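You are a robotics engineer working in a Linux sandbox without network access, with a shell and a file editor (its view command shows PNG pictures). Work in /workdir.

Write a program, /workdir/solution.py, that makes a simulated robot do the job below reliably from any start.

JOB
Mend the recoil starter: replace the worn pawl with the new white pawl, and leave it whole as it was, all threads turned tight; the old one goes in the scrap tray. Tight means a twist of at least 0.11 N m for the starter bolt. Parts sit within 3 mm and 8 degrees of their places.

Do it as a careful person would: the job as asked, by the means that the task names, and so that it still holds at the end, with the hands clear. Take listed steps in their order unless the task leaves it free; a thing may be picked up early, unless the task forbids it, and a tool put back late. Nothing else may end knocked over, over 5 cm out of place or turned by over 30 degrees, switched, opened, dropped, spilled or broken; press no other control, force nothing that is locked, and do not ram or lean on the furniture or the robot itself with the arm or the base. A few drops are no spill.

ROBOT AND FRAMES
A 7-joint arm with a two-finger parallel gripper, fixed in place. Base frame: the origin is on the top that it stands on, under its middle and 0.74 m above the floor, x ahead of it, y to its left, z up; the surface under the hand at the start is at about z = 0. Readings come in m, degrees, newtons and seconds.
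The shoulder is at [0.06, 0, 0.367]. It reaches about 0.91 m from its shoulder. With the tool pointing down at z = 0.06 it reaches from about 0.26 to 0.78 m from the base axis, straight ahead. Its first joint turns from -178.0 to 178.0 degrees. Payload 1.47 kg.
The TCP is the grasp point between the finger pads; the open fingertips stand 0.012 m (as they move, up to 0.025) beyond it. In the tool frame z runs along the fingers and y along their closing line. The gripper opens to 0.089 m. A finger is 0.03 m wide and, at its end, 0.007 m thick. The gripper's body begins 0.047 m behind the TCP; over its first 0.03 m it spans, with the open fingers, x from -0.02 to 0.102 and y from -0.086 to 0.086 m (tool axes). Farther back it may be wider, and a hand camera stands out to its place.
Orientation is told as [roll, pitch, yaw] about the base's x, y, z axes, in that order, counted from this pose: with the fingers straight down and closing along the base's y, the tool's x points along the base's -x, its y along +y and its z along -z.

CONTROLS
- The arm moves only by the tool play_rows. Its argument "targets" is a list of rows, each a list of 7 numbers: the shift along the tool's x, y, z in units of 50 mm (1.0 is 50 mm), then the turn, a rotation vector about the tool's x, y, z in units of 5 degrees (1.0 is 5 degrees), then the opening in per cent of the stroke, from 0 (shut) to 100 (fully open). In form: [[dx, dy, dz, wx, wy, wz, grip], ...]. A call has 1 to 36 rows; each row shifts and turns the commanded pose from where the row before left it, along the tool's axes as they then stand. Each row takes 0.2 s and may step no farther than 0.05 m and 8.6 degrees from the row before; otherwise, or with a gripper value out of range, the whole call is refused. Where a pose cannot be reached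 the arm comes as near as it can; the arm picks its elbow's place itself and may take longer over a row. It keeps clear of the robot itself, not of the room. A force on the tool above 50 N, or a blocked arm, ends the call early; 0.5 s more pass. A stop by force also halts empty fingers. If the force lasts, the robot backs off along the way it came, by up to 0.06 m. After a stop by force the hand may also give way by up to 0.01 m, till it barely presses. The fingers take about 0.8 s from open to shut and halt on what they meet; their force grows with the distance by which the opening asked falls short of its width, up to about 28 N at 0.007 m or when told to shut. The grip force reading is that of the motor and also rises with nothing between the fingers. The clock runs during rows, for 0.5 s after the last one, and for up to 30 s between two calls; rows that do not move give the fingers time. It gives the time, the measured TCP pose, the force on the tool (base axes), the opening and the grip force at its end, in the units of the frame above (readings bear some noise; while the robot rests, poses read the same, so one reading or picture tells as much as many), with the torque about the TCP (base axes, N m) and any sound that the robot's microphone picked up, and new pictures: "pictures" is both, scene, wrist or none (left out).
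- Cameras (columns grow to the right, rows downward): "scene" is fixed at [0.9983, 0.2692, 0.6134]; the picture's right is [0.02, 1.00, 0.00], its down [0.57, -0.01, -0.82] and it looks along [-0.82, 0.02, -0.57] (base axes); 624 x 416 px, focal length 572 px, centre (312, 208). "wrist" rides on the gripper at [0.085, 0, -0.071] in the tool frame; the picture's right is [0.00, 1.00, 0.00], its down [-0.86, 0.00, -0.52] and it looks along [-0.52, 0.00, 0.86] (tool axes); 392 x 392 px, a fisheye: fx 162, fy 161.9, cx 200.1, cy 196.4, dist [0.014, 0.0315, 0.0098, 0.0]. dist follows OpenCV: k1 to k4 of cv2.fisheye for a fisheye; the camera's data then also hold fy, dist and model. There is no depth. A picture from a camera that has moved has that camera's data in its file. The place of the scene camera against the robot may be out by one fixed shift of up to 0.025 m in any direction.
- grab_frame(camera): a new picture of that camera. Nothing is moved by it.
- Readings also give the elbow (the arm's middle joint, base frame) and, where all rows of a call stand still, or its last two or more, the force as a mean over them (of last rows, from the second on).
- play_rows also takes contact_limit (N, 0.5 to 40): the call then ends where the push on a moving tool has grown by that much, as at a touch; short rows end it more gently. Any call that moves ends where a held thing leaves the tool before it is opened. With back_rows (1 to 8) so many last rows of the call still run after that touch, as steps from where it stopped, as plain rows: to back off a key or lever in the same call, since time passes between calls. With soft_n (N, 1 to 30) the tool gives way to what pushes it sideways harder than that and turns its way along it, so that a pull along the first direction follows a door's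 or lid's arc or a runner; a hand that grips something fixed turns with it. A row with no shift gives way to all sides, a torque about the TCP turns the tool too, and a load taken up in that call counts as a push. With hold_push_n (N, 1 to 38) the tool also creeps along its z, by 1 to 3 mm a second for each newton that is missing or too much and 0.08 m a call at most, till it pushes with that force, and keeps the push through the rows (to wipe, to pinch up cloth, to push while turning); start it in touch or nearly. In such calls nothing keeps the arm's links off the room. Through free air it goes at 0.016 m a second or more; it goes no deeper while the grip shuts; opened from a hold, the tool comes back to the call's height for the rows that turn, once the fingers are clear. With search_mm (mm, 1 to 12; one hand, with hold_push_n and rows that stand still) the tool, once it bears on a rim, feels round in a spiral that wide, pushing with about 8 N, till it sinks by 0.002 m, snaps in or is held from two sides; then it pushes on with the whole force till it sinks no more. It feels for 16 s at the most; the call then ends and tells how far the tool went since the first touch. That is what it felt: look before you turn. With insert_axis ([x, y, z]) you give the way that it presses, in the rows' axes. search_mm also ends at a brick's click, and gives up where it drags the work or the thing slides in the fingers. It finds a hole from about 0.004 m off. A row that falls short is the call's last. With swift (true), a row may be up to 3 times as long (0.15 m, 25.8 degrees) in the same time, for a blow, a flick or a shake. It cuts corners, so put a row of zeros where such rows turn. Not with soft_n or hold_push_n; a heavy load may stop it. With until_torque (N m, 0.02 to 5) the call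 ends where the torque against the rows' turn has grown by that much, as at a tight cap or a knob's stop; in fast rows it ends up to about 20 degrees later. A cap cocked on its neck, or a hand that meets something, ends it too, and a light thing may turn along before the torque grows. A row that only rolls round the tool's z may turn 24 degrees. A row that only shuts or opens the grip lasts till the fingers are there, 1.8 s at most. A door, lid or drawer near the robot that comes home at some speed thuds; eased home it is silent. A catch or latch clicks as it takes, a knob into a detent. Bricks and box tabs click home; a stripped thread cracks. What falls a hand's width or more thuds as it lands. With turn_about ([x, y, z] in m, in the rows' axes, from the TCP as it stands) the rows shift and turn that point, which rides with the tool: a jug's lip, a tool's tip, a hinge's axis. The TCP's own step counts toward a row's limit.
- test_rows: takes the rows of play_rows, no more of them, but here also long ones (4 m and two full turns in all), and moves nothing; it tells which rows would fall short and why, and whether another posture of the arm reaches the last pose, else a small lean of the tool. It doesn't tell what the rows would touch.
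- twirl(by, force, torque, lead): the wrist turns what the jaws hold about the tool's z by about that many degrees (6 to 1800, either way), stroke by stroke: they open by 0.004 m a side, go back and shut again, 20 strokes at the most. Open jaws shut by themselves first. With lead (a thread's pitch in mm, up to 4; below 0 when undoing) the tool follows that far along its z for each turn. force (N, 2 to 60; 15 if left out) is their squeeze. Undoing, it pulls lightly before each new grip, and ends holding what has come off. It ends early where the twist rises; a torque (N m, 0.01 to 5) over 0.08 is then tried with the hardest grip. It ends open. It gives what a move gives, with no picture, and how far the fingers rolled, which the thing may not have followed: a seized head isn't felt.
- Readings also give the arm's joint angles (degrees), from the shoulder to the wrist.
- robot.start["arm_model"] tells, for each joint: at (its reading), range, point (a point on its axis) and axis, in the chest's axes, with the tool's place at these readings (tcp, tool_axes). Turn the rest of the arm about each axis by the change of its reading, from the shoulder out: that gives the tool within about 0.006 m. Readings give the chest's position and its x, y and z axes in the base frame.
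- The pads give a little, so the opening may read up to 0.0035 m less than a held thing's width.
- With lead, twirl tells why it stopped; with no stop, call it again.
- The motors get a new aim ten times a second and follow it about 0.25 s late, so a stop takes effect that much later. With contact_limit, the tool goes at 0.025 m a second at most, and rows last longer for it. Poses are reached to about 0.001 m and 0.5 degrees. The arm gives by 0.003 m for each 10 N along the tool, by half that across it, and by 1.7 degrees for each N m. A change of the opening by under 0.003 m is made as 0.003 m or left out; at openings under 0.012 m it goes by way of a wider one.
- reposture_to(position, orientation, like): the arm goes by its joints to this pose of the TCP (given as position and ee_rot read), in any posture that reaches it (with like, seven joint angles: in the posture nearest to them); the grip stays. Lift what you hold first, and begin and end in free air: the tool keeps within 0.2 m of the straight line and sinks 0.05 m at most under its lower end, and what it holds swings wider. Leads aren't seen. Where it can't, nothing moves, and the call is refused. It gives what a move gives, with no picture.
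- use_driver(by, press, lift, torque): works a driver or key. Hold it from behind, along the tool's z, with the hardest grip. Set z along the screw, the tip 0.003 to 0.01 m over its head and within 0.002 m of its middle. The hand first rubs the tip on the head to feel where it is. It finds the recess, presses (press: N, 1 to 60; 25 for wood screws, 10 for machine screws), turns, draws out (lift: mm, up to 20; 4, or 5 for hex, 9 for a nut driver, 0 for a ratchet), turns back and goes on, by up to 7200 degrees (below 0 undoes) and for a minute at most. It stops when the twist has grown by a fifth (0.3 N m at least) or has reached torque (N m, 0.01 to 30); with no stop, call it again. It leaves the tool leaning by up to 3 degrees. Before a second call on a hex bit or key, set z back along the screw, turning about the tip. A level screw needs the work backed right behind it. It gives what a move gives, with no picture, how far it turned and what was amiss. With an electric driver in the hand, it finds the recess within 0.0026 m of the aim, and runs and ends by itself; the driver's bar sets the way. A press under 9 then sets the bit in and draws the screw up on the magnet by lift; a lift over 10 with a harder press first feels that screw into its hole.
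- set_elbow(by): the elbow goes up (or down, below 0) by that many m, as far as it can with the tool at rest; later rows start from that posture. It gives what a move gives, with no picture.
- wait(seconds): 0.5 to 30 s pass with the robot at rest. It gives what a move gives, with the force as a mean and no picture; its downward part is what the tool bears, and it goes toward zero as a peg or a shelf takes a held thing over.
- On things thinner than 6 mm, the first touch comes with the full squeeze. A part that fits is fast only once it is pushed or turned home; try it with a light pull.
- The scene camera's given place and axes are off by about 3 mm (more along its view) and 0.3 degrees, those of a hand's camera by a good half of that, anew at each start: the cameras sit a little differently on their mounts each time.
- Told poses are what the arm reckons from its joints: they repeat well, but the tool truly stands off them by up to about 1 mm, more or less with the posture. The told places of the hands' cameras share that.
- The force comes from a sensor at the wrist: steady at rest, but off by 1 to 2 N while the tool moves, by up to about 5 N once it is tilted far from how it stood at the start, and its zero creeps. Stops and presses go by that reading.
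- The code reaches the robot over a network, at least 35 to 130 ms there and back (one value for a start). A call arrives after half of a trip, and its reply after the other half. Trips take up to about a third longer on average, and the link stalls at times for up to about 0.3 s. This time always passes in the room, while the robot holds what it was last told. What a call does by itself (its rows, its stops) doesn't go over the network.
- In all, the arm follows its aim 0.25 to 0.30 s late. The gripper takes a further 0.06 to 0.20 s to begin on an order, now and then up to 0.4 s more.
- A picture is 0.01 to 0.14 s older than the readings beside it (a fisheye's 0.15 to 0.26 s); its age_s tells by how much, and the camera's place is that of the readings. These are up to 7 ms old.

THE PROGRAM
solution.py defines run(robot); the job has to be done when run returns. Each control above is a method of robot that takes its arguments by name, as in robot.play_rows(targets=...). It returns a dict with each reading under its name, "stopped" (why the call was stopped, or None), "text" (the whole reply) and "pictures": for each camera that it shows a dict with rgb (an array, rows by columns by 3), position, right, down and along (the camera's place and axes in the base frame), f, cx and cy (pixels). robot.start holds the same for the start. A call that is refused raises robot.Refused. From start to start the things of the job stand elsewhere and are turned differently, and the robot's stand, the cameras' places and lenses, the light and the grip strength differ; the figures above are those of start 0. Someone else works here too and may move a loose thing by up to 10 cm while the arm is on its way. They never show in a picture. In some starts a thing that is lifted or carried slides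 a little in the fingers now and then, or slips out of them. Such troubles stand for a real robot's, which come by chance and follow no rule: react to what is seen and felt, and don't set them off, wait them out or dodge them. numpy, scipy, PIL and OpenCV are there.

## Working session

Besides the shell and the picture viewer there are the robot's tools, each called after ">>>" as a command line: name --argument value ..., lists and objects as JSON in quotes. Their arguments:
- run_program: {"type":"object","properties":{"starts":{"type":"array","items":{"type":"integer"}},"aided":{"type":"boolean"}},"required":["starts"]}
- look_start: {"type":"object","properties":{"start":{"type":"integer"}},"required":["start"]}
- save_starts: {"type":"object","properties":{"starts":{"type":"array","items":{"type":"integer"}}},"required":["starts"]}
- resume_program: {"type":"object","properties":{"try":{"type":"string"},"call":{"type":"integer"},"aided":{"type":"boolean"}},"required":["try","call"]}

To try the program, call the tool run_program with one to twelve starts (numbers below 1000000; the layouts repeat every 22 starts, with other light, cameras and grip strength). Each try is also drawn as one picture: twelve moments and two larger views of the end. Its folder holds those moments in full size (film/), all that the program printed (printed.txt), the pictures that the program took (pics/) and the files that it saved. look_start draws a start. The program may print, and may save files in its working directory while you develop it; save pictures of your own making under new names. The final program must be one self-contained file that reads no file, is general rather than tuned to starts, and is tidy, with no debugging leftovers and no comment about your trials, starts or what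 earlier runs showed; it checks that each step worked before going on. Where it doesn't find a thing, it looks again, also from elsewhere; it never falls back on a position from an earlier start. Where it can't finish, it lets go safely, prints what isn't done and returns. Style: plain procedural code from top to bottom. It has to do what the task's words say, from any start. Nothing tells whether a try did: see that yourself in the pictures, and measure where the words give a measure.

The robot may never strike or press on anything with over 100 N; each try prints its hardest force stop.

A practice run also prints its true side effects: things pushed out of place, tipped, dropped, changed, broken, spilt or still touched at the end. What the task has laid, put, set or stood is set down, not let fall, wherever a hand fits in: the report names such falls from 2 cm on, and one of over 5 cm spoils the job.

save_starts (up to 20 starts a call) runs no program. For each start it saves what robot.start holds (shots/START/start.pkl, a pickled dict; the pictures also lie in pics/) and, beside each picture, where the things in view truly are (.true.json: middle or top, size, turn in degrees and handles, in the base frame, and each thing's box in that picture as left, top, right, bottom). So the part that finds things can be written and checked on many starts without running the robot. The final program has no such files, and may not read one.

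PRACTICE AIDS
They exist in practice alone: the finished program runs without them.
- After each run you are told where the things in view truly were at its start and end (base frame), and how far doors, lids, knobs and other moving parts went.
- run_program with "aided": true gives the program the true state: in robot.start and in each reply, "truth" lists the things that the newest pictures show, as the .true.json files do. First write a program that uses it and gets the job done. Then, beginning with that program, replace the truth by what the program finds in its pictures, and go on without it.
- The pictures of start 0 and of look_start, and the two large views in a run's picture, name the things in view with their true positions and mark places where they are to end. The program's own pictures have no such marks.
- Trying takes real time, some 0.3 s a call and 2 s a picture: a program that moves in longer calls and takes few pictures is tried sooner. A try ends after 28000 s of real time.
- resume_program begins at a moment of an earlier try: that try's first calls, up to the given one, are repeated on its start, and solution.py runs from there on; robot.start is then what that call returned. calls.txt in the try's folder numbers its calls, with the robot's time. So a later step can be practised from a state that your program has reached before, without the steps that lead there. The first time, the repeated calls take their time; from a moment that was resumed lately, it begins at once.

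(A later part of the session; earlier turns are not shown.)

```bash
cd /workdir && cat src/p4*.py src/p5*.py src/p6*.py
```

```text
# ---------------------------------------------------------------- taking and putting

def low_grip(place, heading, lean, width):
    """The pose that shuts the fingers on something at `place`, their lowest corner at its height."""
    side = -1 if lean >= 0 else 1
    ahead = -side * np.interp(abs(lean), [0, 20, 45, 65], [-FINGER_HALF, -0.006, 0, 0.0035])
    return pose_for(place + ahead * toward(heading), [side * FINGER_HALF, 0, tip_reach(width)], heading, lean)


def lowest_tip(place, axes, width):
    """Height of the lowest corner of the fingers."""
    return place[2] + tip_reach(width) * axes[2, 2] - FINGER_HALF * abs(axes[2, 0])


def top_grip(name, pose, heading, lean=0.0):
    """The pose of the hand that holds the bolt, the washer or the plate along its axis."""
    width, tips = GRIPS[name]
    return pose_for(pose[:3], [0, 0, tips + tip_reach(width)], heading, lean)


def come_down(job, name, grip):
    """Bring the open fingers down on both sides of a thing."""
    if np.linalg.norm(grip[:2] - job["aim"][:2]) > 0.001:
        go(job, np.r_[grip[:2], job["aim"][2], grip[3:]])
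    if go(job, grip, step=0.004, contact_limit=4) and job["place"][2] > grip[2] + 0.002:
        raise Trouble(f"the fingers do not come down beside the {name}")


def shut_on(job, name, pose, width):
    """Shut the fingers, check that the thing is between them, and note how it sits in the hand.

    A standing bolt that feels as thin as its shank stands on its head.
    """
    set_opening(job, 0)
    if width == BOLT_FLATS and abs(job["width"] - BOLT_THICK) < 0.002:
        pose = pose + [0, 0, 0, 0, 180]
    elif abs(job["width"] - width) > 0.0028:
        raise Trouble(f"the {name} is not in the fingers")
    point = (pose[:3] - job["place"]) @ job["axes"]
    point[1] *= abs(point[1]) > 0.003
    job["things"].pop(name, None)
    job["seated"].discard(name)
    job["held"] = [name, point, job["axes"].T @ thing_axes(pose)]
    job["held width"] = job["width"]
    job["turned"][name] = job["turned"].get(name, 0) - pose_now(job)[3]


def take(job, name, pose, grip, width):
    """From just above: come down, shut and lift.  For a grip at the very bench, touch that first and ease off."""
    axes = hand_axes(*grip[3:])
    if lowest_tip(grip, axes, width) > 0.002:
        come_down(job, name, grip)
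    else:
        met = go(job, raised(grip, -0.005), step=0.004, contact_limit=3)
        bench = lowest_tip(job["place"], job["axes"], job["width"])
        if not met or bench > 0.003:
            raise Trouble(f"the fingers do not come down beside the {name}")
        pose = raised(pose, bench)
        go(job, raised(pose_now(job), 0.001 + (tip_reach(job["width"]) - tip_reach(width)) * axes[2, 2]))
    shut_on(job, name, pose, width)
    lift(job, 0.015)


def fetch(job, name, grip, width):
    """Go and take a loose thing."""
    set_opening(job, width + 0.012)
    travel(job, raised(grip, 0.035))
    take(job, name, job["things"][name], grip, width)


def lift(job, height):
    if go(job, raised(pose_now(job), height), step=0.005, contact_limit=5):
        raise Trouble(f"the {job['held'][0]} does not come away")


def carrying(job, place, heading, lean=0.0):
    """The pose that brings the held thing's origin to a place."""
    return pose_for(place[:3], job["held"][1], heading, lean)


def held_pose(job):
    _, point, axes = job["held"]
    axes = job["axes"] @ axes
    return np.r_[job["place"] + job["axes"] @ point, np.degrees(np.arctan2(-axes[0, 1], axes[1, 1])),
                 np.degrees(np.arctan2(axes[2, 0], axes[2, 2]))]


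def upright_lean(job):
    """The lean of the hand at which the held thing stands upright."""
    axis = job["held"][2][:, 2]
    return np.degrees(np.arctan2(axis[0], -axis[2]))


def part_with(job):
    """Note where the held thing is left, and how far the hand has turned it in all."""
    name = job["held"][0]
    job["things"][name], job["held"] = held_pose(job), None
    job["turned"][name] += pose_now(job)[3]


def let_go(job, rise=0.025, spare=0.012):
    """Open a little and rise."""
    part_with(job)
    set_opening(job, job["width"] + spare)
    go(job, raised(pose_now(job), rise), step=0.01)


def set_down(job, pose):
    """Lower the held thing till it touches, about at that pose of the hand, and let it go."""
    travel(job, raised(pose, 0.02))
    if not feel_down(job, 0.04, step=0.003):
        raise Trouble(f"nothing bears the {job['held'][0]}")
    let_go(job)


def park(job):
    """Set the held thing down on free bench near the starter."""
    name, starter, lean = job["held"][0], job["things"]["starter"], upright_lean(job)
    if name in LYING:
        lean = LOW_LEAN if name == "bolt" and abs(lean) > 150 else 0
    radius = max(abs(np.vstack(shape_of(name)[0])).max(), 0.02)
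    places = [place for place in free_places(job, radius + 0.016, 0.016)
              if np.linalg.norm(place - job["station"][0]) > radius + 0.07]
    poses = np.array([carrying(job, at_height(place, LYING.get(name, 0)), bearing(place) + facing, lean)
                      for place in places for facing in (0, -90, 90)])
    if not places:
        raise Trouble(f"there is no room for the {name}")
    extra = 5 * np.linalg.norm(poses[:, :2] - starter[:2], axis=1) + 0.3 * edge_risk(job, poses)
    set_down(job, poses[easiest(job, poses, job["width"] + 0.03, extra=extra)])
    job["things"][name][2] = LYING.get(name, 0)


def fit_in(job, mouth, depth):
    """Lower the held thing by `depth` from the pose `mouth` into its place; peck round about while it stands on the rim."""
    for count in range(36):
        offset = 0.00036 * np.sqrt(count) * toward(180 + 137.5 * count) * [1 + count / 36, 1, 0]
        above = raised(mouth, 0.004) + np.r_[turn("z", mouth[3]) @ offset, 0, 0]
        if count:
            above[2] = max(above[2], job["place"][2] + 0.002)
            go(job, np.r_[job["aim"][:2], above[2:]], above, step=0.005, rest=1)
        else:
            go(job, np.r_[above[:2], job["aim"][2], above[3:]], above, step=0.005, contact_limit=4)
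        feel_down(job, job["aim"][2] - mouth[2] + depth + 0.003, step=0.0015)
        if job["place"][2] < mouth[2] - 0.6 * depth:
            return
    raise Trouble(f"the {job['held'][0]} does not go into its place")


# ---------------------------------------------------------------- parts that lie about

def upright(pose):
    return abs(wrap(pose[4])) < 40


def pawl_grips(pawl):
    """Ways to take a lying pawl from above: (pose of the hand, width, how much less it is liked)."""
    peg_up, foot = pawl[4] == 180, pawl[:3] - (LYING["pawl"] - 0.002 * (pawl[2] > 0.009)) * UP
    holds = [(foot, (0, 180), PAWL_LENGTH, 2.0),
             (foot + (-0.004 if peg_up else 0.009) * toward(pawl[3] + 90), (90, 270), PAWL_WIDTH, 0.0)]
    if peg_up:
        holds.append((placed(pawl, PEG_END * [1, 1, 0.5]), range(0, 360, 30), 2 * PEG_RADIUS, 1.5))
    ways = [(lean, 0) for lean in (0, -15, 15, -28, 28, 40)] + [(0, shift) for shift in (-0.012, -0.006, 0.006, 0.012)]
    return [(low_grip(place + shift * toward(pawl[3] + facing), pawl[3] + facing, lean, width), width,
             dislike + abs(lean) / 30 + 100 * abs(shift))
            for place, facings, width, dislike in holds for facing in facings
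            for lean, shift in (ways if peg_up or width == PAWL_LENGTH else ways[:1])]


def loose_grips(name, pose):
    """Ways to take a loose part from above: (pose of the hand, width, how much less it is liked)."""
    if "pawl" in name:
        return pawl_grips(pose)
    if name == "bolt" and not upright(pose):
        shank = pose[:3] - 0.003 * UP + (FINGER_HALF + 0.003) * toward(pose[3])
        return [(low_grip(shank, pose[3] + facing, 0, BOLT_THICK), BOLT_THICK, 0.0) for facing in (0, 180)]
    ways = [(pose[3] + facing, share * pose[4] * np.cos(np.radians(facing)),
             abs(pose[4]) * (abs(np.sin(np.radians(facing))) / 2 + (1 - share) / 5))
            for facing in range(0, 360, 15) for share in (1, 0.5)]
    return [(top_grip(name, pose, heading, lean), GRIPS[name][0], dislike) for heading, lean, dislike in ways]


def pick_up(job, name):
    """Take a loose part with the clearest grip; one that was tried before is liked less."""
    poses, widths, extra = (np.array(column) for column in zip(*loose_grips(name, job["things"][name])))
    for tried in job["tried"]:
        extra += 8 * (np.linalg.norm((poses - tried)[:, :3], axis=1) < 0.005) * (abs(wrap(poses[:, 3] - tried[3], 180)) < 20)
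    best = easiest(job, raised(poses, 0.003), widths + 0.012, (name,), extra)
    job["tried"].append(poses[best])
    fetch(job, name, poses[best], widths[best])


def choose_station(job, name):
    """A free place for a lying part, and a heading along which the hand can lie low behind it."""
    things, plane = job["things"], job["leaflet"]
    bolt = disc(0.0105, 0.04, at=placed(things["block"], BLOCK_HOLE))
    planned = dict(job, fixed=np.vstack([job["fixed"], bolt]), things={key: things[key] for key in things if key != name})
    options = [(place, bearing(place) + side * facing, edge_risk(job, place)[0])
               for place in free_places(planned, 0.04, 0.024) for side in (-1, 1) for facing in range(45, 136, 15)]
    options = [(place, heading, dislike + 2 * np.linalg.norm(place[:2] - things["starter"][:2])
                - 3 * at_station(things[name], place, heading)) for place, heading, dislike in options
               if 0.28 < np.linalg.norm(place[:2] - SHOULDER[:2]) < 0.66
               and (place - 0.35 * toward(heading)) @ plane[:3] + plane[3] < -0.05]
    if not options:
        raise Trouble(f"there is no room to turn the {name} over")
    plans = [[low_grip(place + shift * toward(heading), heading, lean, PAWL_LENGTH)
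              for shift, lean in ((-0.012, LOW_LEAN), (0.012, 0))] for place, heading, _ in options]
    job["station"] = options[easiest(planned, plans, PAWL_LENGTH + 0.04, extra=[option[2] for option in options])][:2]


def at_station(pose, place, heading):
    return np.linalg.norm(pose[:2] - place[:2]) < 0.018 and abs(wrap(pose[3] - heading)) < 12


def flat_grip(name, pose):
    """The grip with the hand lying low: the bolt by its flange, a pawl by its middle to roll it or by its top to fit it."""
    behind = 0.0035 if name == "bolt" else PAWL_THICK / 2 * (pose[4] == 90)
    width = BOLT_FLANGE if name == "bolt" else PAWL_LENGTH
    return low_grip(at_height(pose, 0) - behind * toward(pose[3]), pose[3], LOW_LEAN, width), width


def lay_ready(job, name):
    """Get the new pawl or a fallen bolt to lie where the hand can take it with the peg or the shank pointing ahead."""
    for count in range(9):
        pose = find(job, name, job["things"][name][3] if name in job["things"] else None)
        if count == 0:
            choose_station(job, name)
        place, heading = job["station"]
        if not at_station(pose, place, heading):
            pick_up(job, name)
            turns, (start, lean) = np.array([0, -60, 60, -120, 120]), pose_now(job)[3:]
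            poses = [carrying(job, at_height(place, pose[2]), start + heading - pose[3] + off, lean) for off in turns]
            set_down(job, poses[easiest(job, poses, job["width"] + 0.012, extra=abs(turns) / 6)])
        elif name == "pawl" and pose[4] != 90:
            fetch(job, name, *flat_grip(name, pose))
            set_down(job, carrying(job, at_height(place, 0.008), heading))
        else:
            return
    raise Trouble(f"the {name} does not come to lie right")


def in_seat(job, name, pose):
    """Whether a part sits in its place; a pawl may yet be swung about its peg."""
    point = PEG_END if "pawl" in name else np.zeros(3)
    off = placed(pose, point) - placed(seat(job, name), point)
    play_room = THREAD + 0.004 if name == "bolt" else 0.003
    return np.hypot(*off[:2]) < 0.0028 and -0.004 < off[2] < play_room and abs(wrap(pose[4])) < 6


def in_tray(job, pose):
    tray = job["things"]["tray"]
    return np.all(abs((pose[:3] - tray[:3]) @ thing_axes(tray)) < [0.065, 0.045, 0.022])


# ---------------------------------------------------------------- the bolt

def flats_heading(bolt, facing):
    """The heading nearest to `facing` at which the fingers meet two flats of the bolt."""
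    return facing + wrap(bolt[3] + 30 - facing, 60)


def touch_bolt(job, facing):
    """The pose of the bolt in the post, its height felt with the shut fingers.  They end open, just over its head."""
    def bolt_by():
        return seat(job, "bolt") + [0, 0, 0, job["flats"], 0]

    set_opening(job, 0)
    heading = flats_heading(bolt_by(), bearing(bolt_by()[:3]) + facing)
    hover(job, "starter", lambda: raised(top_grip("bolt", bolt_by(), heading), 0.03))
    bolt = bolt_by()
    if not go(job, top_grip("bolt", bolt, heading), step=0.003, contact_limit=3):
        raise Trouble("the bolt is not in the post")
    bolt[2] = max(bolt[2], job["place"][2] - tip_reach(0) - BOLT_HEAD)
    go(job, raised(pose_now(job), 0.005))
    set_opening(job, 0.028)
    return bolt


def regrip(job, bolt, facing):
    """Let go of the bolt, roll the hand back for the next stroke and shut on the head again."""
    set_opening(job, 0.028)
    grip = top_grip("bolt", bolt, flats_heading(bolt, bearing(bolt[:3]) + facing))
    back = wrap(pose_now(job)[3] - bearing(bolt[:3])) - wrap(grip[3] - bearing(bolt[:3]))
    if abs(back) > 1:
        spin(job, back, pace=24)
    if abs(job["place"][2] - job["aim"][2]) > 0.0009:
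        job["aim"] = at_height(job["aim"], job["place"][2])
    if np.linalg.norm(job["aim"] - grip[:3]) > 0.0005:
        go(job, grip, step=0.002, contact_limit=4)
    set_opening(job, 0)
    if abs(job["width"] - BOLT_FLATS) > 0.003:
        raise Trouble("the bolt is not in the fingers")


def stroke(job, bolt, angle, **options):
    """Turn the held bolt clockwise, following its thread.  Updates `bolt`; returns why it stopped early, or None."""
    start, home = pose_now(job)[3], seat(job, "bolt")
    stopped = spin(job, angle, PITCH * angle / 360, **options)
    turned = angle / 2 + wrap(start - pose_now(job)[3] - angle / 2)
    bolt[2:4] = max(bolt[2] - PITCH * turned / 360, home[2]), pose_now(job)[3] + 30
    job["flats"] = bolt[3] - home[3]
    return stopped


def unscrew_bolt(job):
    """Turn the bolt out, stroke by stroke, till a light pull meets no resistance."""
    bolt = touch_bolt(job, -SWING / 2)
    for count in range(18):
        regrip(job, bolt, -SWING / 2)
        if count == 0:
            bear_down(job, PRESS)
            stroke(job, bolt, -120, pace=6)
            bear_down(job, 0)
        elif stroke(job, bolt, -SWING, push=PRESS / 2):
            raise Trouble("the bolt does not turn")
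        if bolt[2] > seat(job, "bolt")[2] + THREAD:
            bolt[2], grip = seat(job, "bolt")[2] + THREAD, pose_now(job)
            if not go(job, raised(grip, 0.005), step=0.0007, contact_limit=2.5) and job["force"][2] > -2:
                bolt[:3] = job["place"] - (GRIPS["bolt"][1] + tip_reach(BOLT_FLATS)) * UP
                shut_on(job, "bolt", bolt, BOLT_FLATS)
                lift(job, 0.015)
                return
            go(job, grip, step=0.0007)
    raise Trouble("the bolt does not come free")


def stand_bolt(job):
    """Stand the bolt in the hole of the block, out of the post or from wherever it fell."""
    def mouth_by(stance):
        return carrying(job, placed(things["block"], BLOCK_HOLE) + BOLT_SHANK * UP, *stance)

    things, depth = job["things"], HOLE_DEPTH
    if job["bolt stands"]:
        return
    if "bolt" in job["seated"]:
        unscrew_bolt(job)
    elif upright(things["bolt"]):
        pick_up(job, "bolt")
    else:
        lay_ready(job, "bolt")
        fetch(job, "bolt", *flat_grip("bolt", things["bolt"]))
        depth = 0.004
    if abs(upright_lean(job)) > 90:
        raise Trouble("the bolt is upside down")
    ways = stances(things["block"][:3], [upright_lean(job)])
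    stance = ways[easiest(job, [raised(mouth_by(way), -depth) for way in ways], 0.03, ("block",))]
    hover(job, "block", lambda: raised(mouth_by(stance), 0.025))
    fit_in(job, mouth_by(stance), depth)
    let_go(job)
    job["bolt stands"] = True


def insert_bolt(job):
    """Take the bolt from the block and stand it in the post."""
    def bolt_by():
        return np.r_[placed(things["block"], BLOCK_HOLE) + (BOLT_SHANK - HOLE_DEPTH) * UP, heading + 30, 0]

    def mouth_by():
        return carrying(job, raised(things["starter"], POST_TOP + BOLT_SHANK), bearing(things["starter"][:3]) + SWING / 2)

    if "bolt" in job["seated"]:
        return
    stand_bolt(job)
    things = job["things"]
    grips = [top_grip("bolt", things["bolt"], things["bolt"][3] + angle) for angle in range(30, 360, 60)]
    heading = grips[easiest(job, grips, 0.03, ("block", "bolt"))][3]
    set_opening(job, 0.03)
    hover(job, "block", lambda: raised(top_grip("bolt", bolt_by(), heading), 0.04))
    job["bolt stands"] = False
    take(job, "bolt", bolt_by(), top_grip("bolt", bolt_by(), heading), BOLT_FLATS)
    hover(job, "starter", lambda: raised(mouth_by(), 0.015))
    fit_in(job, mouth_by(), 0.013)
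    let_go(job)
    job["flats"] = things.pop("bolt")[3] - things["starter"][3]
    job["seated"].add("bolt")


def nip_up(job, bolt, no_twist):
    """Turn the held bolt on in small steps, pushing so that the starter stays put.  True once the twist is enough."""
    twists = [0.0]
    while np.mean(twists[-2:]) < TWIST and len(twists) < 8:
        bear_down(job, PRESS)
        stroke(job, bolt, 4, pace=2)
        twists.append(job["reply"]["moment"][2] - no_twist)
    stroke(job, bolt, -3, pace=2)
    bear_down(job, 0)
    return np.mean(twists[-2:]) >= TWIST


def tighten_bolt(job):
    """Turn the bolt in till it bears, nip it up, and feel that its head is down."""
    bolt = touch_bolt(job, SWING / 2)
    no_twist = job["robot"].wait(seconds=1)["moment"][2]
    for _ in range(20):
        regrip(job, bolt, SWING / 2)
        near = bolt[2] < seat(job, "bolt")[2] + 0.003
        if stroke(job, bolt, SWING, pace=8 if near else 15, push=PRESS / 2, until_torque=0.06) and nip_up(job, bolt, no_twist):
            set_opening(job, 0.028)
            go(job, raised(pose_now(job), 0.025))
            if touch_bolt(job, 0)[2] > seat(job, "bolt")[2] + 0.0022:
                raise Trouble("the bolt is tight but stands too high")
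            return
    raise Trouble("the bolt does not come tight")


# ---------------------------------------------------------------- the washer and the plate

def take_off(job, name):
    """Lift the washer or the plate off the post and lay it on the bench."""
    def grip_by():
        home = seat(job, name)
        return top_grip(name, home, bearing(home) + wrap(home[3] - bearing(home), FACETS[name]))

    if name in job["seated"]:
        set_opening(job, GRIPS[name][0] + 0.014)
        hover(job, "starter", lambda: raised(grip_by(), 0.035))
        come_down(job, name, grip_by())
        shut_on(job, name, seat(job, name), GRIPS[name][0])
        lift(job, POST_TOP - SEATS[name] + 0.006)
        park(job)


def see_seated(job, name):
    """Look whether the part that was just let go sits in its place.  Gives its pose."""
    picture = look_down_on(job, job["things"]["starter"], height=0.19)
    hover(job, "starter", lambda: pose_now(job))
    pose, share = fit_shape([picture], name, seat(job, name), FREE[name])
    if share < 0.75 * SURE[name][1] or not in_seat(job, name, pose):
        raise Trouble(f"the {name} does not sit in its place")
    job["things"].pop(name, None)
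    job["seated"].add(name)
    return pose


def put_back(job, name):
    """Take the plate or the washer from the bench and lay it over the post, turned as it was."""
    def grip_by():
        return top_grip(name, things[name], heading)

    def mouth_by():
        return carrying(job, raised(things["starter"], POST_TOP), -job["turned"][name])

    if name in job["seated"]:
        return
    things, width = job["things"], GRIPS[name][0]
    ends = things["starter"][3] + np.arange(0, 360, FACETS[name])
    plans = [[top_grip(name, things[name], end + job["turned"][name]), raised(top_grip(name, seat(job, name), end), 0.03)]
             for end in ends]
    heading = plans[easiest(job, plans, width + 0.014, (name,), abs(wrap(ends - bearing(things["starter"]))) / 60)][0][3]
    set_opening(job, width + 0.014)
    pose = hover(job, name, lambda: raised(grip_by(), 0.05))
    take(job, name, pose, grip_by(), width)
    hover(job, "starter", lambda: raised(mouth_by(), 0.02))
    fit_in(job, mouth_by(), POST_TOP - SEATS[name])
    let_go(job, 0.04)
    see_seated(job, name)


# ---------------------------------------------------------------- the pawls

def side_grip(pawl):
    """The grip on a pawl in the reel: by its sides near the tip, clear of the post."""
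    return pose_for(placed(pawl, [-0.0003, 0.0135, -0.0027]), [0, 0, tip_reach(PAWL_WIDTH)],
                    bearing(pawl[:3]) + wrap(pawl[3] + 91.5 - bearing(pawl[:3]), 180))


def tell_worn(job):
    """See on which side of the reel the brown pawl sits."""
    picture = look_down_on(job, job["things"]["starter"], height=0.18)
    hover(job, "starter", lambda: pose_now(job))
    spots = np.array([placed(seat(job, name), [(0, y, PAWL_THICK / 2) for y in (-0.012, -0.006, 0, 0.006)])
                      for name in ("worn pawl", "good pawl")])
    brown = np.median(tinted(np.log(sample(picture, picture["rgb"], spots) + 8), "worn pawl"), 1)
    if abs(brown[0] - brown[1]) < 0.25:
        raise Trouble("the worn pawl cannot be told from the good one")
    job["side"] += 180 * int(np.argmax(brown))


def scrap_pawl(job):
    """Draw the worn pawl out and set it down in the tray."""
    name, things = "worn pawl", job["things"]
    tray = find(job, "tray")
    if name in job["seated"]:
        set_opening(job, PAWL_WIDTH + 0.009)
        hover(job, "starter", lambda: raised(side_grip(seat(job, name)), 0.045))
        take(job, name, seat(job, name), side_grip(seat(job, name)), PAWL_WIDTH)
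    elif not in_tray(job, things[name]):
        pick_up(job, name)
    if job["held"]:
        poses = np.array([carrying(job, at_height(tray, 0.02), *way) for way in stances(tray[:3], (0, 15, -15, 30, -30, 45))])
        set_down(job, poses[easiest(job, poses, job["width"] + 0.014, extra=abs(poses[:, 4]) / 30)])
        find(job, "tray")
        if not in_tray(job, things[name] * [1, 1, 0, 1, 1]):
            raise Trouble("the worn pawl is not in the tray")


def swing_home(job, name, pose):
    """Swing a pawl about its peg till it lies as it should."""
    off = wrap(seat(job, name)[3] - pose[3])
    if abs(off) > 4:
        grip, peg = side_grip(pose), placed(pose, PEG_END)
        set_opening(job, PAWL_WIDTH + 0.009)
        travel(job, raised(grip, 0.035))
        come_down(job, name, grip)
        set_opening(job, 0)
        arc = [np.r_[peg + turn("z", part) @ (grip[:3] - peg), grip[3] + part, 0] for part in np.linspace(0, off, 5)]
        go(job, *arc, swing=3, contact_limit=3)
        set_opening(job, PAWL_WIDTH + 0.009)
        go(job, raised(pose_now(job), 0.04), step=0.01)
        if abs(wrap(seat(job, name)[3] - see_seated(job, name)[3])) > 6:
            raise Trouble(f"the {name} lies askew")


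def fit_pawl(job):
    """Take the new pawl by its top and put its peg into the empty hole of the reel."""
    def mouth_by():
        home = seat(job, "pawl")
        return carrying(job, raised(home, -PEG_END[2] - PAWL_THICK / 2), home[3], LOW_LEAN - 90)

    if "pawl" not in job["seated"]:
        lay_ready(job, "pawl")
        fetch(job, "pawl", *flat_grip("pawl", job["things"]["pawl"]))
        hover(job, "starter", lambda: raised(mouth_by(), 0.035))
        fit_in(job, mouth_by(), 0.005)
        let_go(job, 0.04, 0.008)
    swing_home(job, "pawl", see_seated(job, "pawl"))


# ---------------------------------------------------------------- the whole job

def gather(job, name):
    """Find a part that got away; unless it is in its seat or lies flat on the bench, lay it on the bench."""
    set_opening(job, STROKE)
    pose = job["things"][name] = locate(job, name)
    job["seated"].discard(name)
    if np.linalg.norm(pose[:2] - job["things"]["starter"][:2]) < RIM_OUTER:
        hover(job, "starter", lambda: pose_now(job))
    if in_seat(job, name, pose):
        job["seated"].add(name)
        del job["things"][name]
        if "pawl" in name:
            swing_home(job, name, pose)
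    elif name == "bolt" and upright(pose):
        return
    elif pose[2] < LYING.get(name, 0) + 0.003 + 0.005 * (name in LYING) and not in_tray(job, pose):
        find(job, name)
    elif name != "worn pawl" or not in_tray(job, pose):
        pick_up(job, name)
        park(job)


def free_hand(job):
    """Set down whatever the fingers still hold, open them and rise clear."""
    if holding(job):
        try:
            lift(job, 0.02)
            park(job)
        except Trouble:
            if holding(job):
                feel_down(job, job["aim"][2], step=0.004)
    if job["held"]:
        part_with(job)
    if job["opening"] == 0:
        set_opening(job, job["width"] + 0.008)
    go(job, raised(pose_now(job), np.clip(0.14 - job["aim"][2], 0, 0.06)), step=0.005, contact_limit=8)


def attempt(job, part, step, *arguments):
    """Do a step; when it goes wrong, free the hand, see to the part and try again.  True once it has worked."""
    for count in range(7):
        try:
            if count:
                free_hand(job)
                if part and (part not in job["seated"] or count % 2 == 0):
                    gather(job, part)
            step(job, *arguments)
            return True
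        except (Trouble, job["robot"].Refused) as trouble:
            print(f"Trying again: {trouble}")
    return False


def run(robot):
    job = begin(robot)
    steps = [("find the things", None, survey),
             ("lay the new pawl ready", "pawl", lay_ready, "pawl"),
             ("take the bolt out", "bolt", stand_bolt),
             ("take the washer off", "washer", take_off, "washer"),
             ("take the plate off", "plate", take_off, "plate"),
             ("tell the pawls apart", None, tell_worn),
             ("scrap the worn pawl", "worn pawl", scrap_pawl),
             ("fit the new pawl", "pawl", fit_pawl),
             ("put the plate back", "plate", put_back, "plate"),
             ("put the washer back", "washer", put_back, "washer"),
             ("put the bolt in", "bolt", insert_bolt),
             ("tighten the bolt", None, tighten_bolt)]
    while steps and attempt(job, *steps[0][1:]):
        steps.pop(0)
    attempt(job, None, free_hand)
    print("Not done: " + ", ".join(step[0] for step in steps) if steps else "The starter is mended.")
```

```bash
cd /workdir && cat src/p2*.py; cat dev/dbg0.py; cat dev/ed.py
```

```text
# ---------------------------------------------------------------- pictures

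def remounted(picture, mount):
    """The picture with its camera shifted and turned by `mount` (camera axes)."""
    told = np.array([picture["right"], picture["down"], picture["along"]])
    return dict(picture, eye=picture["position"] + mount[:3] @ told,
                frame=Rotation.from_rotvec(mount[3:]).as_matrix() @ told)


def project(picture, points):
    q = (np.asarray(points) - picture["eye"]) @ picture["frame"].T
    if "dist" in picture:
        off = np.hypot(q[..., 0], q[..., 1]) + 1e-12
        angle = np.arctan2(off, q[..., 2])
        scale = angle * np.polyval(np.r_[picture["dist"][::-1], 1], angle ** 2) / off
    else:
        scale = 1 / np.maximum(q[..., 2], 1e-3)
    return np.stack([picture["cx"] + picture["f"] * scale * q[..., 0],
                     picture["cy"] + picture.get("fy", picture["f"]) * scale * q[..., 1]], -1) - 0.5


def sample(picture, image, points):
    """Values of `image` where the points (rows by columns by 3) appear."""
    uv = np.clip(project(picture, points), -9, 9999).astype(np.float32)
    return cv2.remap(np.asarray(image, np.float32), uv[..., 0], uv[..., 1], cv2.INTER_LINEAR)


def tinted(colours, name):
    return np.min(colours @ np.float32(np.atleast_2d(TINTS[name]).T), -1)


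def clear_view(picture, place, axes, width):
    """Mask of a hand picture without the hand itself and the dark corners."""
    mask = np.zeros(picture["rgb"].shape[:2], np.uint8)
    cv2.circle(mask, (round(picture["cx"]), round(picture["cy"])), min(mask.shape) // 2 - 9, 1, -1)
    tip, half = tip_reach(width), width / 2
    blade = [(half - 0.002, tip + 0.002), (half + 0.010, tip + 0.002), (half + 0.018, tip - 0.017),
             (half + 0.018, tip - 0.05), (half - 0.002, tip - 0.05)]
    link = [(half - 0.002, tip - 0.03), (half + 0.022, tip - 0.03), (half + 0.075, -0.05), (half - 0.002, -0.07)]
    parts = [[(x, side * y, z) for y, z in outline for x in (-0.017, 0.017)]
             for outline in (blade, link) for side in (-1, 1)]
    parts += [[(0.022, y + dy, z) for dy in (0, 0.025) for z in (-0.039, -0.15)] for y in np.arange(-0.1, 0.09, 0.025)]
    for part in parts:
        corners = project(picture, place + np.array(part) @ axes.T)
        cv2.fillConvexPoly(mask, cv2.convexHull(np.round(corners).astype(np.int32)), 0)
    return mask


def hand_picture(job):
    picture = remounted(job["robot"].grab_frame(camera="wrist")["pictures"]["wrist"], job["mount"])
    picture["clear"] = clear_view(picture, job["place"], job["axes"], job["width"])
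    return picture


def scene_picture(job):
    picture = remounted(job["robot"].grab_frame(camera="scene")["pictures"]["scene"], np.zeros(6))
    picture["clear"] = np.ones(picture["rgb"].shape[:2], np.uint8)
    return picture


def level_grid(middle, half, cell):
    steps = np.arange(-round(half / cell), round(half / cell) + 1) * cell
    x, y = np.meshgrid(middle[0] + steps, middle[1] + steps)
    return np.stack([x, y, np.full_like(x, middle[2])], -1)


def from_above(picture, grid):
    """The picture laid onto a level grid, and where that is really seen."""
    return sample(picture, picture["rgb"], grid), sample(picture, picture["clear"], grid) > 0.99


def mosaic(pictures, grid):
    """Log colours on a level grid, as the median over the pictures, and where any of them sees."""
    views = [from_above(picture, grid) for picture in pictures]
    count = sum(seen.astype(int) for _, seen in views)
    ranked = np.sort([np.where(seen[..., None], rgb, 255) for rgb, seen in views], 0)
    middle = np.take_along_axis(ranked, (count // 2)[None, ..., None], 0)[0]
    return np.log(middle + 8), count > 0


# ---------------------------------------------------------------- shapes

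def disc(radius, *heights, at=(0, 0)):
    rim = radius * toward(np.arange(0.0, 360.0, 5 if radius > 0.02 else 15))
    return np.vstack([rim + at_height(at, z) for z in heights])


def slab(outline, *heights):
    return np.array([(x, y, z) for x, y in outline for z in heights])


def box(half_x, half_y, *heights):
    return slab([(half_x, half_y), (-half_x, half_y), (-half_x, -half_y), (half_x, -half_y)], *heights)


def shape_of(name):
    """The convex pieces and the holes that make up what is seen of a thing."""
    if name == "starter":
        lugs = [LUG_CIRCLE * toward(angle) for angle in LUG_ANGLES]
        ears = [np.vstack([disc(LUG_RADIUS, RIM_TOP, at=k * lug) for k in (0.8, 1)]) for lug in lugs]
        holes = [disc(RIM_INNER, RIM_TOP)] + [disc(LUG_HOLE, RIM_TOP, at=lug) for lug in lugs]
        return [disc(RIM_OUTER, RIM_TOP)] + ears, holes
    if "pawl" in name:
        faces = (-PAWL_THICK / 2, PAWL_THICK / 2)
        body = [disc(PAWL_WIDTH / 2, *faces, at=PEG_END), slab(PAWL_CORNERS, *faces)]
        peg = [disc(PEG_RADIUS, 0, PEG_END[2] + 0.002, at=PEG_END), disc(0.002, PEG_END[2], at=PEG_END)]
        return [np.vstack(body), np.vstack(peg)], []
    return {"tray": ([np.vstack([disc(0.01, 0.004, 0.03, at=corner) for corner in box(0.06, 0.04, 0)])], []),
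            "block": ([box(0.026, 0.032, 0, BLOCK_TOP)], [disc(0.004, BLOCK_TOP, at=BLOCK_HOLE)]),
            "washer": ([disc(WASHER_WIDTH / 2, 0, WASHER_THICK)], []),
            "plate": ([disc(PLATE_RADIUS, 0.001, 0.003)], []),
            "bolt": ([disc(0.0077, 0, BOLT_HEAD), disc(BOLT_FLANGE / 2, 0, 0.002),
                      disc(BOLT_THICK / 2, 0, -BOLT_SHANK)], [])}[name]


def thing_axes(pose):
    return turn("ZY", [pose[3], -pose[4]])


def placed(pose, points):
    return pose[:3] + np.asarray(points) @ thing_axes(pose).T


def silhouette(picture, name, pose):
    """Points on a thing's outline, in its own frame, and the pixel normals that lead off it.

    The block's sides may look like its top or like the bench, so only its far edges count.
    """
    (pieces, holes), rims = shape_of(name), []
    for corners in pieces + holes:
        uv = np.float32(project(picture, placed(pose, corners)))
        order = cv2.convexHull(uv, returnPoints=False)[:, 0]
        order = np.r_[order, order[0]]
        rims.append((corners[order], uv[order]))
    points, normals = [], []
    for index, (corners, uv) in enumerate(rims):
        sides = np.diff(uv, axis=0)
        run = np.r_[0, np.cumsum(np.linalg.norm(sides, axis=1))]
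        at = np.arange(0.01, run[-1], max(1.2, run[-1] / 100))
        spots = np.stack([np.interp(at, run, column) for column in np.c_[corners, uv].T], -1)
        keep = (spots[:, 2] > BLOCK_TOP - 0.001) | (name != "block")
        for other in range(len(pieces)):
            if other != index < len(pieces):
                keep &= [cv2.pointPolygonTest(rims[other][1], tuple(spot[3:]), True) < -1 for spot in spots]
        outward = unit(sides[np.searchsorted(run, at) - 1])[:, ::-1] * [1, -1]
        points.append(spots[keep, :3])
        normals.append(outward[keep] * (1 if index < len(pieces) else -1))
    return np.vstack(points), np.vstack(normals)


def find_edges(picture, image, uv, normals, reach):
    """Where `image` falls most steeply along each normal: the pixels, and the fall (nan if hidden)."""
    steps = np.arange(-reach - 1, reach + 1.01, 0.25)
    line = (uv[:, None] + steps[:, None] * normals[:, None]).transpose(2, 0, 1)[::-1]
    values = ndimage.map_coordinates(image, line, order=1)
    fall = -4 * ndimage.gaussian_filter1d(values, 3, axis=1, order=1, mode="nearest")
    best = np.argmax((fall * (1 - 0.5 * (steps / reach) ** 2))[:, 4:-4], 1) + 4
    rows = np.arange(len(best))
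    for _ in range(2):
        best += np.sign(fall[rows, best + 1] - fall[rows, best - 1]).astype(int) * (
            fall[rows, best] < np.maximum(fall[rows, best + 1], fall[rows, best - 1]))
    a, b, c = (fall[rows, best + k] for k in (-1, 0, 1))
    pixels = uv + (steps[best] + 0.125 * np.clip((a - c) / (a - 2 * b + c - 1e-9), -1, 1))[:, None] * normals
    seen = ndimage.map_coordinates(picture["clear"], line, order=0)[:, [0, -1]].all(1)
    return pixels, np.where(seen, b * (b >= np.maximum(a, c)), np.nan)


def contrast(pictures, name, pose):
    """How much brighter it is just inside a thing's outline than just outside."""
    steps = [0.0]
    for picture in pictures:
        points, normals = silhouette(picture, name, pose)
        sides = (project(picture, placed(pose, points)) + np.multiply.outer([-2.5, 2.5], normals)).T[::-1]
        values = ndimage.map_coordinates(tinted(np.log(picture["rgb"] + 8.0), name), sides, order=1)
        steps += list(values[ndimage.map_coordinates(picture["clear"], sides, order=0).all(1)] @ [1, -1])
    return np.median(steps)


def fit_shape(pictures, name, pose, free=(0, 1, 3), reaches=(5, 3, 2, 2)):
    """Fit the free parts of a thing's pose to the edges seen.  Gives the pose and the share that fits.

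    Six more numbers after the pose stand for the hand camera's mounting.
    """
    def view(picture):
        return remounted(picture, pose[5:]) if len(pose) > 5 else picture

    def misfit(values):
        pose[free] = values
        parts = [np.sum((project(view(picture), placed(pose, points)) - pixels) * normals, 1)
                 for picture, points, normals, pixels in edges]
        return np.concatenate(parts + [80 * pose[5:]])

    first, pose, free = pose, np.array(pose, float), list(free)
    images = [tinted(picture["rgb"], name) for picture in pictures]
    for reach in reaches:
        edges, in_view = [], 0
        for picture, image in zip(map(view, pictures), images):
            points, normals = silhouette(picture, name, pose)
            pixels, fall = find_edges(picture, image, project(picture, placed(pose, points)), normals, reach)
            found = fall > max(1.5, 0.2 * np.percentile(np.nan_to_num(fall), 80))
            edges.append((picture, points[found], normals[found], pixels[found]))
            in_view += np.where(np.isfinite(fall), 1, 0 if name in ("starter", "tray") else 0.5).sum()
        count = sum(len(edge[1]) for edge in edges)
        if count < 4 * len(free):
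            return pose, 0.0
        result = least_squares(misfit, pose[free], loss="cauchy", f_scale=0.2 * reach, x_scale="jac", max_nfev=20)
        pose[free] = result.x
        if np.linalg.norm(pose[:3] - first[:3]) > 0.04:
            return pose, 0.0
    glare = np.clip(np.median(result.fun[:count]), -0.7, 0.7)
    share = np.sum(np.exp(-((result.fun[:count] - glare) / 0.8) ** 2)) / in_view
    return pose, share * np.clip(contrast(map(view, pictures), name, pose) / (1.5 * SURE[name][0]), 0, 1)


# ---------------------------------------------------------------- finding things

def marks(pictures, name, middle, half, z=0.0):
    """Places around `middle` where a patch of the thing's colour and size shows: (score, pose), best first."""
    pieces, holes = shape_of(name)
    size = abs(pieces[0][:, :2]).max()
    cell = 0.004 if size > 0.05 else 0.002
    grid = level_grid(at_height(middle, z + pieces[0][:, 2].max() * (name != "bolt")), half + size, cell)
    colours, seen = mosaic(pictures, grid)
    if not seen.any():
        return []
    image = tinted(colours, name)
    image, seen = np.float32(np.maximum(image, np.percentile(image[seen], 25)) * seen), np.float32(seen)
    local = level_grid(np.zeros(3), 1.3 * size + 5 * cell, cell)
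    best, best_heading = np.full(image.shape, -9.0), np.zeros(image.shape)
    for heading in range(0, 1 if name in ("starter", "washer", "plate", "bolt") else 180, 15):
        body, hollow = np.zeros((2,) + local.shape[:2], np.uint8)
        for mask, parts in ((body, pieces[:1]), (hollow, holes[:1])):
            for part in parts:
                corners = (part @ turn("z", heading).T)[:, :2] / cell + len(local) // 2
                cv2.fillConvexPoly(mask, cv2.convexHull(np.round(corners).astype(np.int32)), 1)
        inner = ndimage.binary_erosion(body > hollow)
        outer = ndimage.binary_dilation(body, iterations=4) & ~ndimage.binary_dilation(body)
        own = local @ turn("z", heading)
        quarters = [(sx * own[..., 0] >= 0) & (sy * own[..., 1] >= 0) for sx in (-1, 1) for sy in (-1, 1)]
        kernels = [np.float32(zone & quarter) for zone in (inner, outer) for quarter in quarters]
        means = np.array([cv2.filter2D(image, -1, kernel) / np.maximum(cv2.filter2D(seen, -1, kernel), 0.5)
                          for kernel in kernels])
        steps = np.sort(np.where(means[4:] * means[:4] == 0, 0, means[:4] - means[4:]), 0)
        score = steps[:2].mean(0) * (cv2.filter2D(seen, -1, np.float32(outer) / outer.sum()) > 0.7)
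        best_heading[score > best] = heading
        best = np.maximum(best, score)
    peaks = np.argwhere((best == ndimage.maximum_filter(best, round(2 * size / cell))) & (best > 0.1))
    found = [(best[i, j], np.r_[grid[i, j, :2], z, best_heading[i, j], 0]) for i, j in peaks]
    return sorted(found, key=lambda mark: -mark[0])


def starter_turn(pictures, middle):
    """Direction of the pull handle: the lugs leave three choices, and the dark one is it."""
    ring = at_height(middle, RIM_TOP) + np.multiply.outer([0.089, 0.093, 0.097], toward(np.arange(0.0, 360.0)))
    red = sum(((rgb[..., 0] > 2.2 * rgb[..., 1] + 5) & seen).mean(0)
              for rgb, seen in (from_above(picture, ring) for picture in pictures))
    lugs = ndimage.uniform_filter1d(red, 9, mode="wrap") - ndimage.uniform_filter1d(red, 25, mode="wrap")
    choices = np.argmax(lugs.reshape(3, 120).sum(0)) + np.array(LUG_ANGLES)
    probes = np.array([(x, y, 0.015) for x in (HANDLE_OUT, HANDLE_OUT + 0.026) for y in np.linspace(-0.03, 0.03, 13)])
    probes = np.array([at_height(middle, 0) + probes @ turn("z", choice).T for choice in choices])
    darkness = 0
    for picture in pictures:
        rgb, seen = from_above(picture, probes)
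        darkness += np.sum(np.clip(np.log((rgb[:, 13:, 0] + 5) / (rgb[:, :13, 0] + 5)), -0.5, 0.5)
                           * seen[:, 13:] * seen[:, :13], 1)
    return float(choices[np.argmax(darkness)])


def bare_bench(pictures, grid, starter):
    """Which cells of the grid are bare wood: coloured like that by the starter, its grain alike in all pictures."""
    grains, count = [], 0
    for picture in pictures:
        rgb, seen = from_above(picture, grid)
        light = cv2.GaussianBlur(np.log(rgb.sum(-1) + 20), (0, 0), 0.6)
        seen = ndimage.binary_erosion(seen, iterations=3)
        grains.append(seen * np.clip(light - cv2.medianBlur(light, 5), -0.02, 0.02))
        count = count + seen
    power = np.sum(np.square(grains), 0)
    alike = (ndimage.gaussian_filter(np.sum(grains, 0) ** 2 - power, 3)
             / (ndimage.gaussian_filter(power * (count - 1), 3) + 1e-9))
    colours = cv2.GaussianBlur(mosaic(pictures, grid)[0], (0, 0), 1.0)
    near = abs(np.linalg.norm(grid[..., :2] - starter[:2], axis=-1) - 0.14) < 0.04
    plain = (alike > 0.45 * np.percentile(alike[near], 70)) & (count > 1)
    plain &= np.hypot(*np.gradient(colours, axis=(0, 1))).max(-1) < 0.085
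    near &= plain
    tone = colours @ np.array([[1, -1, 0], [0, 1, -1], [0.07, 0.07, 0.07]]).T
    plain &= np.linalg.norm(tone - np.median(tone[near], 0), axis=-1) < 0.2
    labels = ndimage.label(ndimage.binary_opening(plain, iterations=3))[0]
    return (np.bincount(labels[near], minlength=labels.max() + 1) > 0.1 * near.sum())[labels] & (labels > 0)


def rays(picture, pixels):
    flat = (pixels + 0.5 - [picture["cx"], picture["cy"]]) / [picture["f"], picture["fy"]]
    angles = np.linspace(0, 1.4, 200)
    angle = np.interp(np.hypot(*flat.T), angles * np.polyval(np.r_[picture["dist"][::-1], 1], angles ** 2), angles)
    return np.c_[unit(flat) * np.sin(angle)[:, None], np.cos(angle)] @ picture["frame"]


def high_points(pictures):
    """Points above the bench, from corners followed through three neighbouring hand pictures."""
    greys = [cv2.cvtColor(picture["rgb"], cv2.COLOR_RGB2GRAY) for picture in pictures]
    greys = [cv2.addWeighted(grey, 1.5, cv2.GaussianBlur(grey, (0, 0), 12), -1.5, 128) for grey in greys]
    clear = cv2.erode(pictures[0]["clear"], np.ones((9, 9)))
    found = []
    for first, picture in enumerate(pictures):
        corners = cv2.goodFeaturesToTrack(greys[first], 900, 0.005, 4, mask=clear)[:, 0]
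        sight = rays(picture, corners)
        for distance in (0.16, 0.22, 0.3, 0.5):
            lines, good = [], True
            for other, grey in zip(pictures, greys):
                guess = np.float32(project(other, picture["eye"] + distance * sight))
                pixels, ok, error = cv2.calcOpticalFlowPyrLK(greys[first], grey, corners, guess, winSize=(11, 11),
                                                             maxLevel=1, flags=cv2.OPTFLOW_USE_INITIAL_FLOW)
                good &= (ok[:, 0] > 0) & (error[:, 0] < 14) & (ndimage.map_coordinates(clear, pixels.T[::-1], order=0) > 0)
                lines.append(rays(other, pixels))
            across = np.eye(3) - np.einsum("vni,vnj->vnij", lines, lines)
            eyes = np.array([other["eye"] for other in pictures])
            points = np.linalg.solve(across.sum(0) + 1e-9 * np.eye(3),
                                     np.einsum("vnij,vj->ni", across, eyes)[..., None])[..., 0]
            miss = np.linalg.norm(unit(points - eyes[:, None]) - lines, axis=-1).max(0)
            found.append(points[good & (miss < 0.003) & (points[:, 2] > 0.025)
                                & (np.linalg.norm(points - eyes[0], axis=1) < 0.7)])
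    points = np.vstack(found)
    points = points[np.unique(np.round(points / 0.012), axis=0, return_index=True)[1]]
    return points[np.sum(np.linalg.norm(points[:, None] - points, axis=-1) < 0.035, 1) > 4]


def on_plane(points, lean):
    """The plane leaning back by `lean` that holds the most points: the way it leans, and which points."""
    backs = toward(np.arange(0.0, 360.0))
    if len(points) == 0:
        return backs[0], np.zeros(0, bool)
    depths = (backs * np.cos(np.radians(lean)) - UP * np.sin(np.radians(lean))) @ points.T
    on = abs(depths[:, None] - depths[:, ::3, None]) < 0.007
    best = np.unravel_index(np.argmax(on.sum(-1)), on.shape[:2])
    return backs[best[0]], on[best]


def leaflet_face(points, starter):
    """Those of the high points that lie on the leaflet, not on the wall behind it, and the way it leans."""
    points = points[np.linalg.norm(points[:, :2] - starter[:2], axis=1) > RIM_OUTER]
    back, wall = on_plane(points, 0)
    if wall.sum() > 15 and points[wall, 2].std() > 0.025:
        points = points[abs((points - points[wall].mean(0)) @ back) > 0.015]
    back, face = on_plane(points, LEAFLET_LEAN)
    return points[face], back


def leaning_board(face, back, grid, bare):
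    """The leaflet, filled in from the points on its face: its points, and the upright plane through its foot."""
    across, slope = np.cross(UP, back), UP + np.tan(np.radians(LEAFLET_LEAN)) * back
    foot = face.mean(0) - face[:, 2].mean() * slope
    steps = np.arange(-0.45, 0.451, 0.01)
    covered = ndimage.label(on_grid(grid, bare, foot + 0.015 * back + steps[:, None] * across) == 0)[0]
    steps = steps[covered == covered[len(steps) // 2]]
    board = [foot + step * across + z * slope for step in steps for z in np.arange(0, 0.28, 0.025)]
    return np.array(board), np.r_[back, -back @ foot]


def on_grid(grid, values, places):
    cells = (np.atleast_2d(places)[..., :2] - grid[0, 0, :2]) / (grid[0, 1, 0] - grid[0, 0, 0])
    return ndimage.map_coordinates(np.float32(values), [cells[..., 1], cells[..., 0]], order=0)


def guesses(pictures, name, pose, fallen):
    """The poses that a mark may stand for.  A fallen part may lie in more ways."""
    if name == "starter":
        return [np.r_[pose[:3], starter_turn(pictures, pose), 0]]
    if "pawl" in name:
        turns = [(flip, roll) for flip in (0, 180) for roll in (0, 90, 180, 270)]
    elif name == "bolt":
        turns = [(heading, BOLT_LIES) for heading in range(0, 360, 30)] + [(0, 0)] * fallen
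    elif name in SEATS:
        turns = [(0, 0)] + [(heading, 20) for heading in range(0, 360, 60)] * fallen
    else:
        turns = [(flip, 0) for flip in range(0, ALIKE[name], 90)]
    return [pose + [0, 0, 0, heading, roll] for heading, roll in turns]


def best_fit(pictures, name, found, fallen=False):
    """The pose that fits best among those that the marks stand for, and its share."""
    free = range(4 if name in LYING else 5) if fallen else FREE[name]
    fits = [fit_shape(pictures, name, guess, free) for _, pose in found for guess in guesses(pictures, name, pose, fallen)]
    return max(fits, key=lambda fit: fit[1], default=(None, 0.0))


# ---- debug harness
import pickle, time, traceback
np.set_printoptions(suppress=True, linewidth=200, precision=4)
LOG = open('log.txt', 'w'); TRUTH = []; JOB = []; DROP = {}
TRUE = {'pawl': 'white pawl', 'worn pawl': 'worn pawl', 'bolt': 'starter bolt', 'washer': 'brake washer', 'plate': 'guide plate'}
def say(*a): print(*a, file=LOG, flush=True)
def short(job, tag=''):
    r = job['reply']
    say('   ', tag, r['time'], r['position'], np.round(pose_now(job)[3:], 1), 'err', np.round((job['place'] - job['aim']) * 1000, 1), 'F', r['contact_force'], 'M', r['moment'][2], 'w', r['width'], 'q', np.round(r['joint angles']).astype(int).tolist(), (r['stopped'] or '')[:70])
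class Spy:
    def __init__(s, r):
        s.r = r; s.start = r.start; s.Refused = r.Refused; s.n = 0
        s.rng = np.random.default_rng(int(r.start['pictures']['wrist']['rgb'].sum()) + DROP.get('seed', 0) if 'wrist' in r.start.get('pictures', {}) else 1)
    def __getattr__(s, k):
        def f(**kw):
            job = JOB[0]
            if k == 'play_rows' and job['held'] and DROP.get(job['held'][0], 0) > 0 and len(kw['targets']) > 3 and s.rng.random() < DROP['p']:
                DROP[job['held'][0]] -= 1; rows = kw['targets']; say('INJECT', job['held'][0])
                s.r.play_rows(**dict(kw, targets=rows[:s.rng.integers(1, len(rows))])); s.r.play_rows(targets=[[0, 0, -.08, 0, 0, 0, 0]])
                s.r.play_rows(targets=[[0] * 6 + [100 * (job['width'] + .02) / STROKE]]); s.r.wait(seconds=.5)
                s.n += 4; r = s.r.play_rows(targets=[[0] * 7])
                return dict(r, stopped='injected')
            r = getattr(s.r, k)(**kw); s.n += 1
            if k == 'grab_frame' and r.get('truth') and kw['camera'] == 'wrist':
                TRUTH[:] = r['truth']
                if job['held']: say('    H', job['held'][0], held_pose(job), [(t['centre'], t['yaw'], t['tilt']) for t in TRUTH if t['name'] == TRUE[job['held'][0]]])
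            return r
        return f
def tr(job, *names):
    for t in TRUTH:
        if any(n in t['name'] for n in names): say('    T', t['name'], t.get('centre'), t['yaw'], t.get('tilt'), t.get('foot_top_z'))
def brief(v):
    if isinstance(v, (str, int, bool, type(None))): return str(v)
    if isinstance(v, float): return '%.4f' % v
    if isinstance(v, np.ndarray): return str(v) if v.size < 12 else '..'
    if isinstance(v, tuple): return '(' + ', '.join(brief(x) for x in v) + ')'
    return getattr(v, '__name__', '.')
def trace(*names, state=False):
    def wrapit(name, fn):
        def g(*a, **k):
            if not state: say('#%d' % JOB[0]['robot'].n, name, *[brief(x) for x in a if not isinstance(x, dict)])
            try: r = fn(*a, **k)
            finally:
                if state: short(JOB[0], '#%d ' % JOB[0]['robot'].n + name + str(list(k.values()) or ''))
            if not state and r is not None: say('   =', name, brief(r))
            return r
        g.__name__ = name
        return g
    for n in names:
        if n in globals(): globals()[n] = wrapit(n, globals()[n])
_begin, _attempt, _spot, _print, _run = begin, attempt, spot_fallen, print, run
def begin(robot):
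    JOB[:] = [_begin(Spy(robot))]; return JOB[0]
def save(job, tag):
    pickle.dump({k: v for k, v in job.items() if k not in ('robot', 'reply')}, open('job_%d.pkl' % job['robot'].n, 'wb')); say('STEP', tag, 'call', job['robot'].n)
def attempt(job, part, step, *a):
    save(job, ' '.join([step.__name__, *a])); r = _attempt(job, part, step, *a); tr(job, 'recoil', TRUE.get(part, 'zzz')); return r
def spot_fallen(job, name, pictures, middle):
    pickle.dump((name, middle, pictures, list(TRUTH), {k: job[k] for k in ('things', 'grid', 'bench', 'side', 'seated')}), open('fall_%d.pkl' % job['robot'].n, 'wb'))
    tr(job, TRUE[name]); return _spot(job, name, pictures, middle)
def print(*a, **k):
    if k: return _print(*a, **k)
    say('PRINT', *a); _print(str(a[0]).replace('Trying again: the ', '')[:70])
def run(robot):
    try: _run(robot)
    except Exception as e: say(traceback.format_exc()); _print('CRASH', repr(e)[:100])
trace('play', 'set_opening', 'spin', state=True)
trace('find', 'recognise', 'first_look', 'choose_station', 'take', 'set_down', 'let_go', 'shut_on', 'fit_in', 'see_seated', 'hover', 'come_down', 'park', 'bear_down', 'touch_bolt', 'gather', 'locate', 'spot_fallen', 'free_hand', 'swing_home', 'nip_up')
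def resume(robot, path, call):
    job = begin(robot); now = dict(job)
    job.update(pickle.load(open('/workdir/' + path, 'rb')))
    job['robot'].n = call; job['reply'] = now['reply']
    return job
H,C,V,P,A,J,R=['/workdir/src/'+x for x in ('p0_head.py','p1_core.py','p2_vision.py','p3_plan.py','p4_hands.py','p5_job.py','p6_run.py')]
import re
def sub(f,a,b):
    s=open(f).read(); assert s.count(a)==1,(f,a,s.count(a)); open(f,'w').write(s.replace(a,b))
def fn(f,name,text):
    """replace a whole top-level function (text may hold several, or be empty)"""
    s=open(f).read(); m=re.search(r'^def %s\(.*?(?=^\n\n\S|\Z)'%name,s,re.S|re.M); assert m,name
    text=text.strip('\n')
    open(f,'w').write(s[:m.start()]+text+'\n'+s[m.end():] if text else s[:m.start()-2]+s[m.end():])
```

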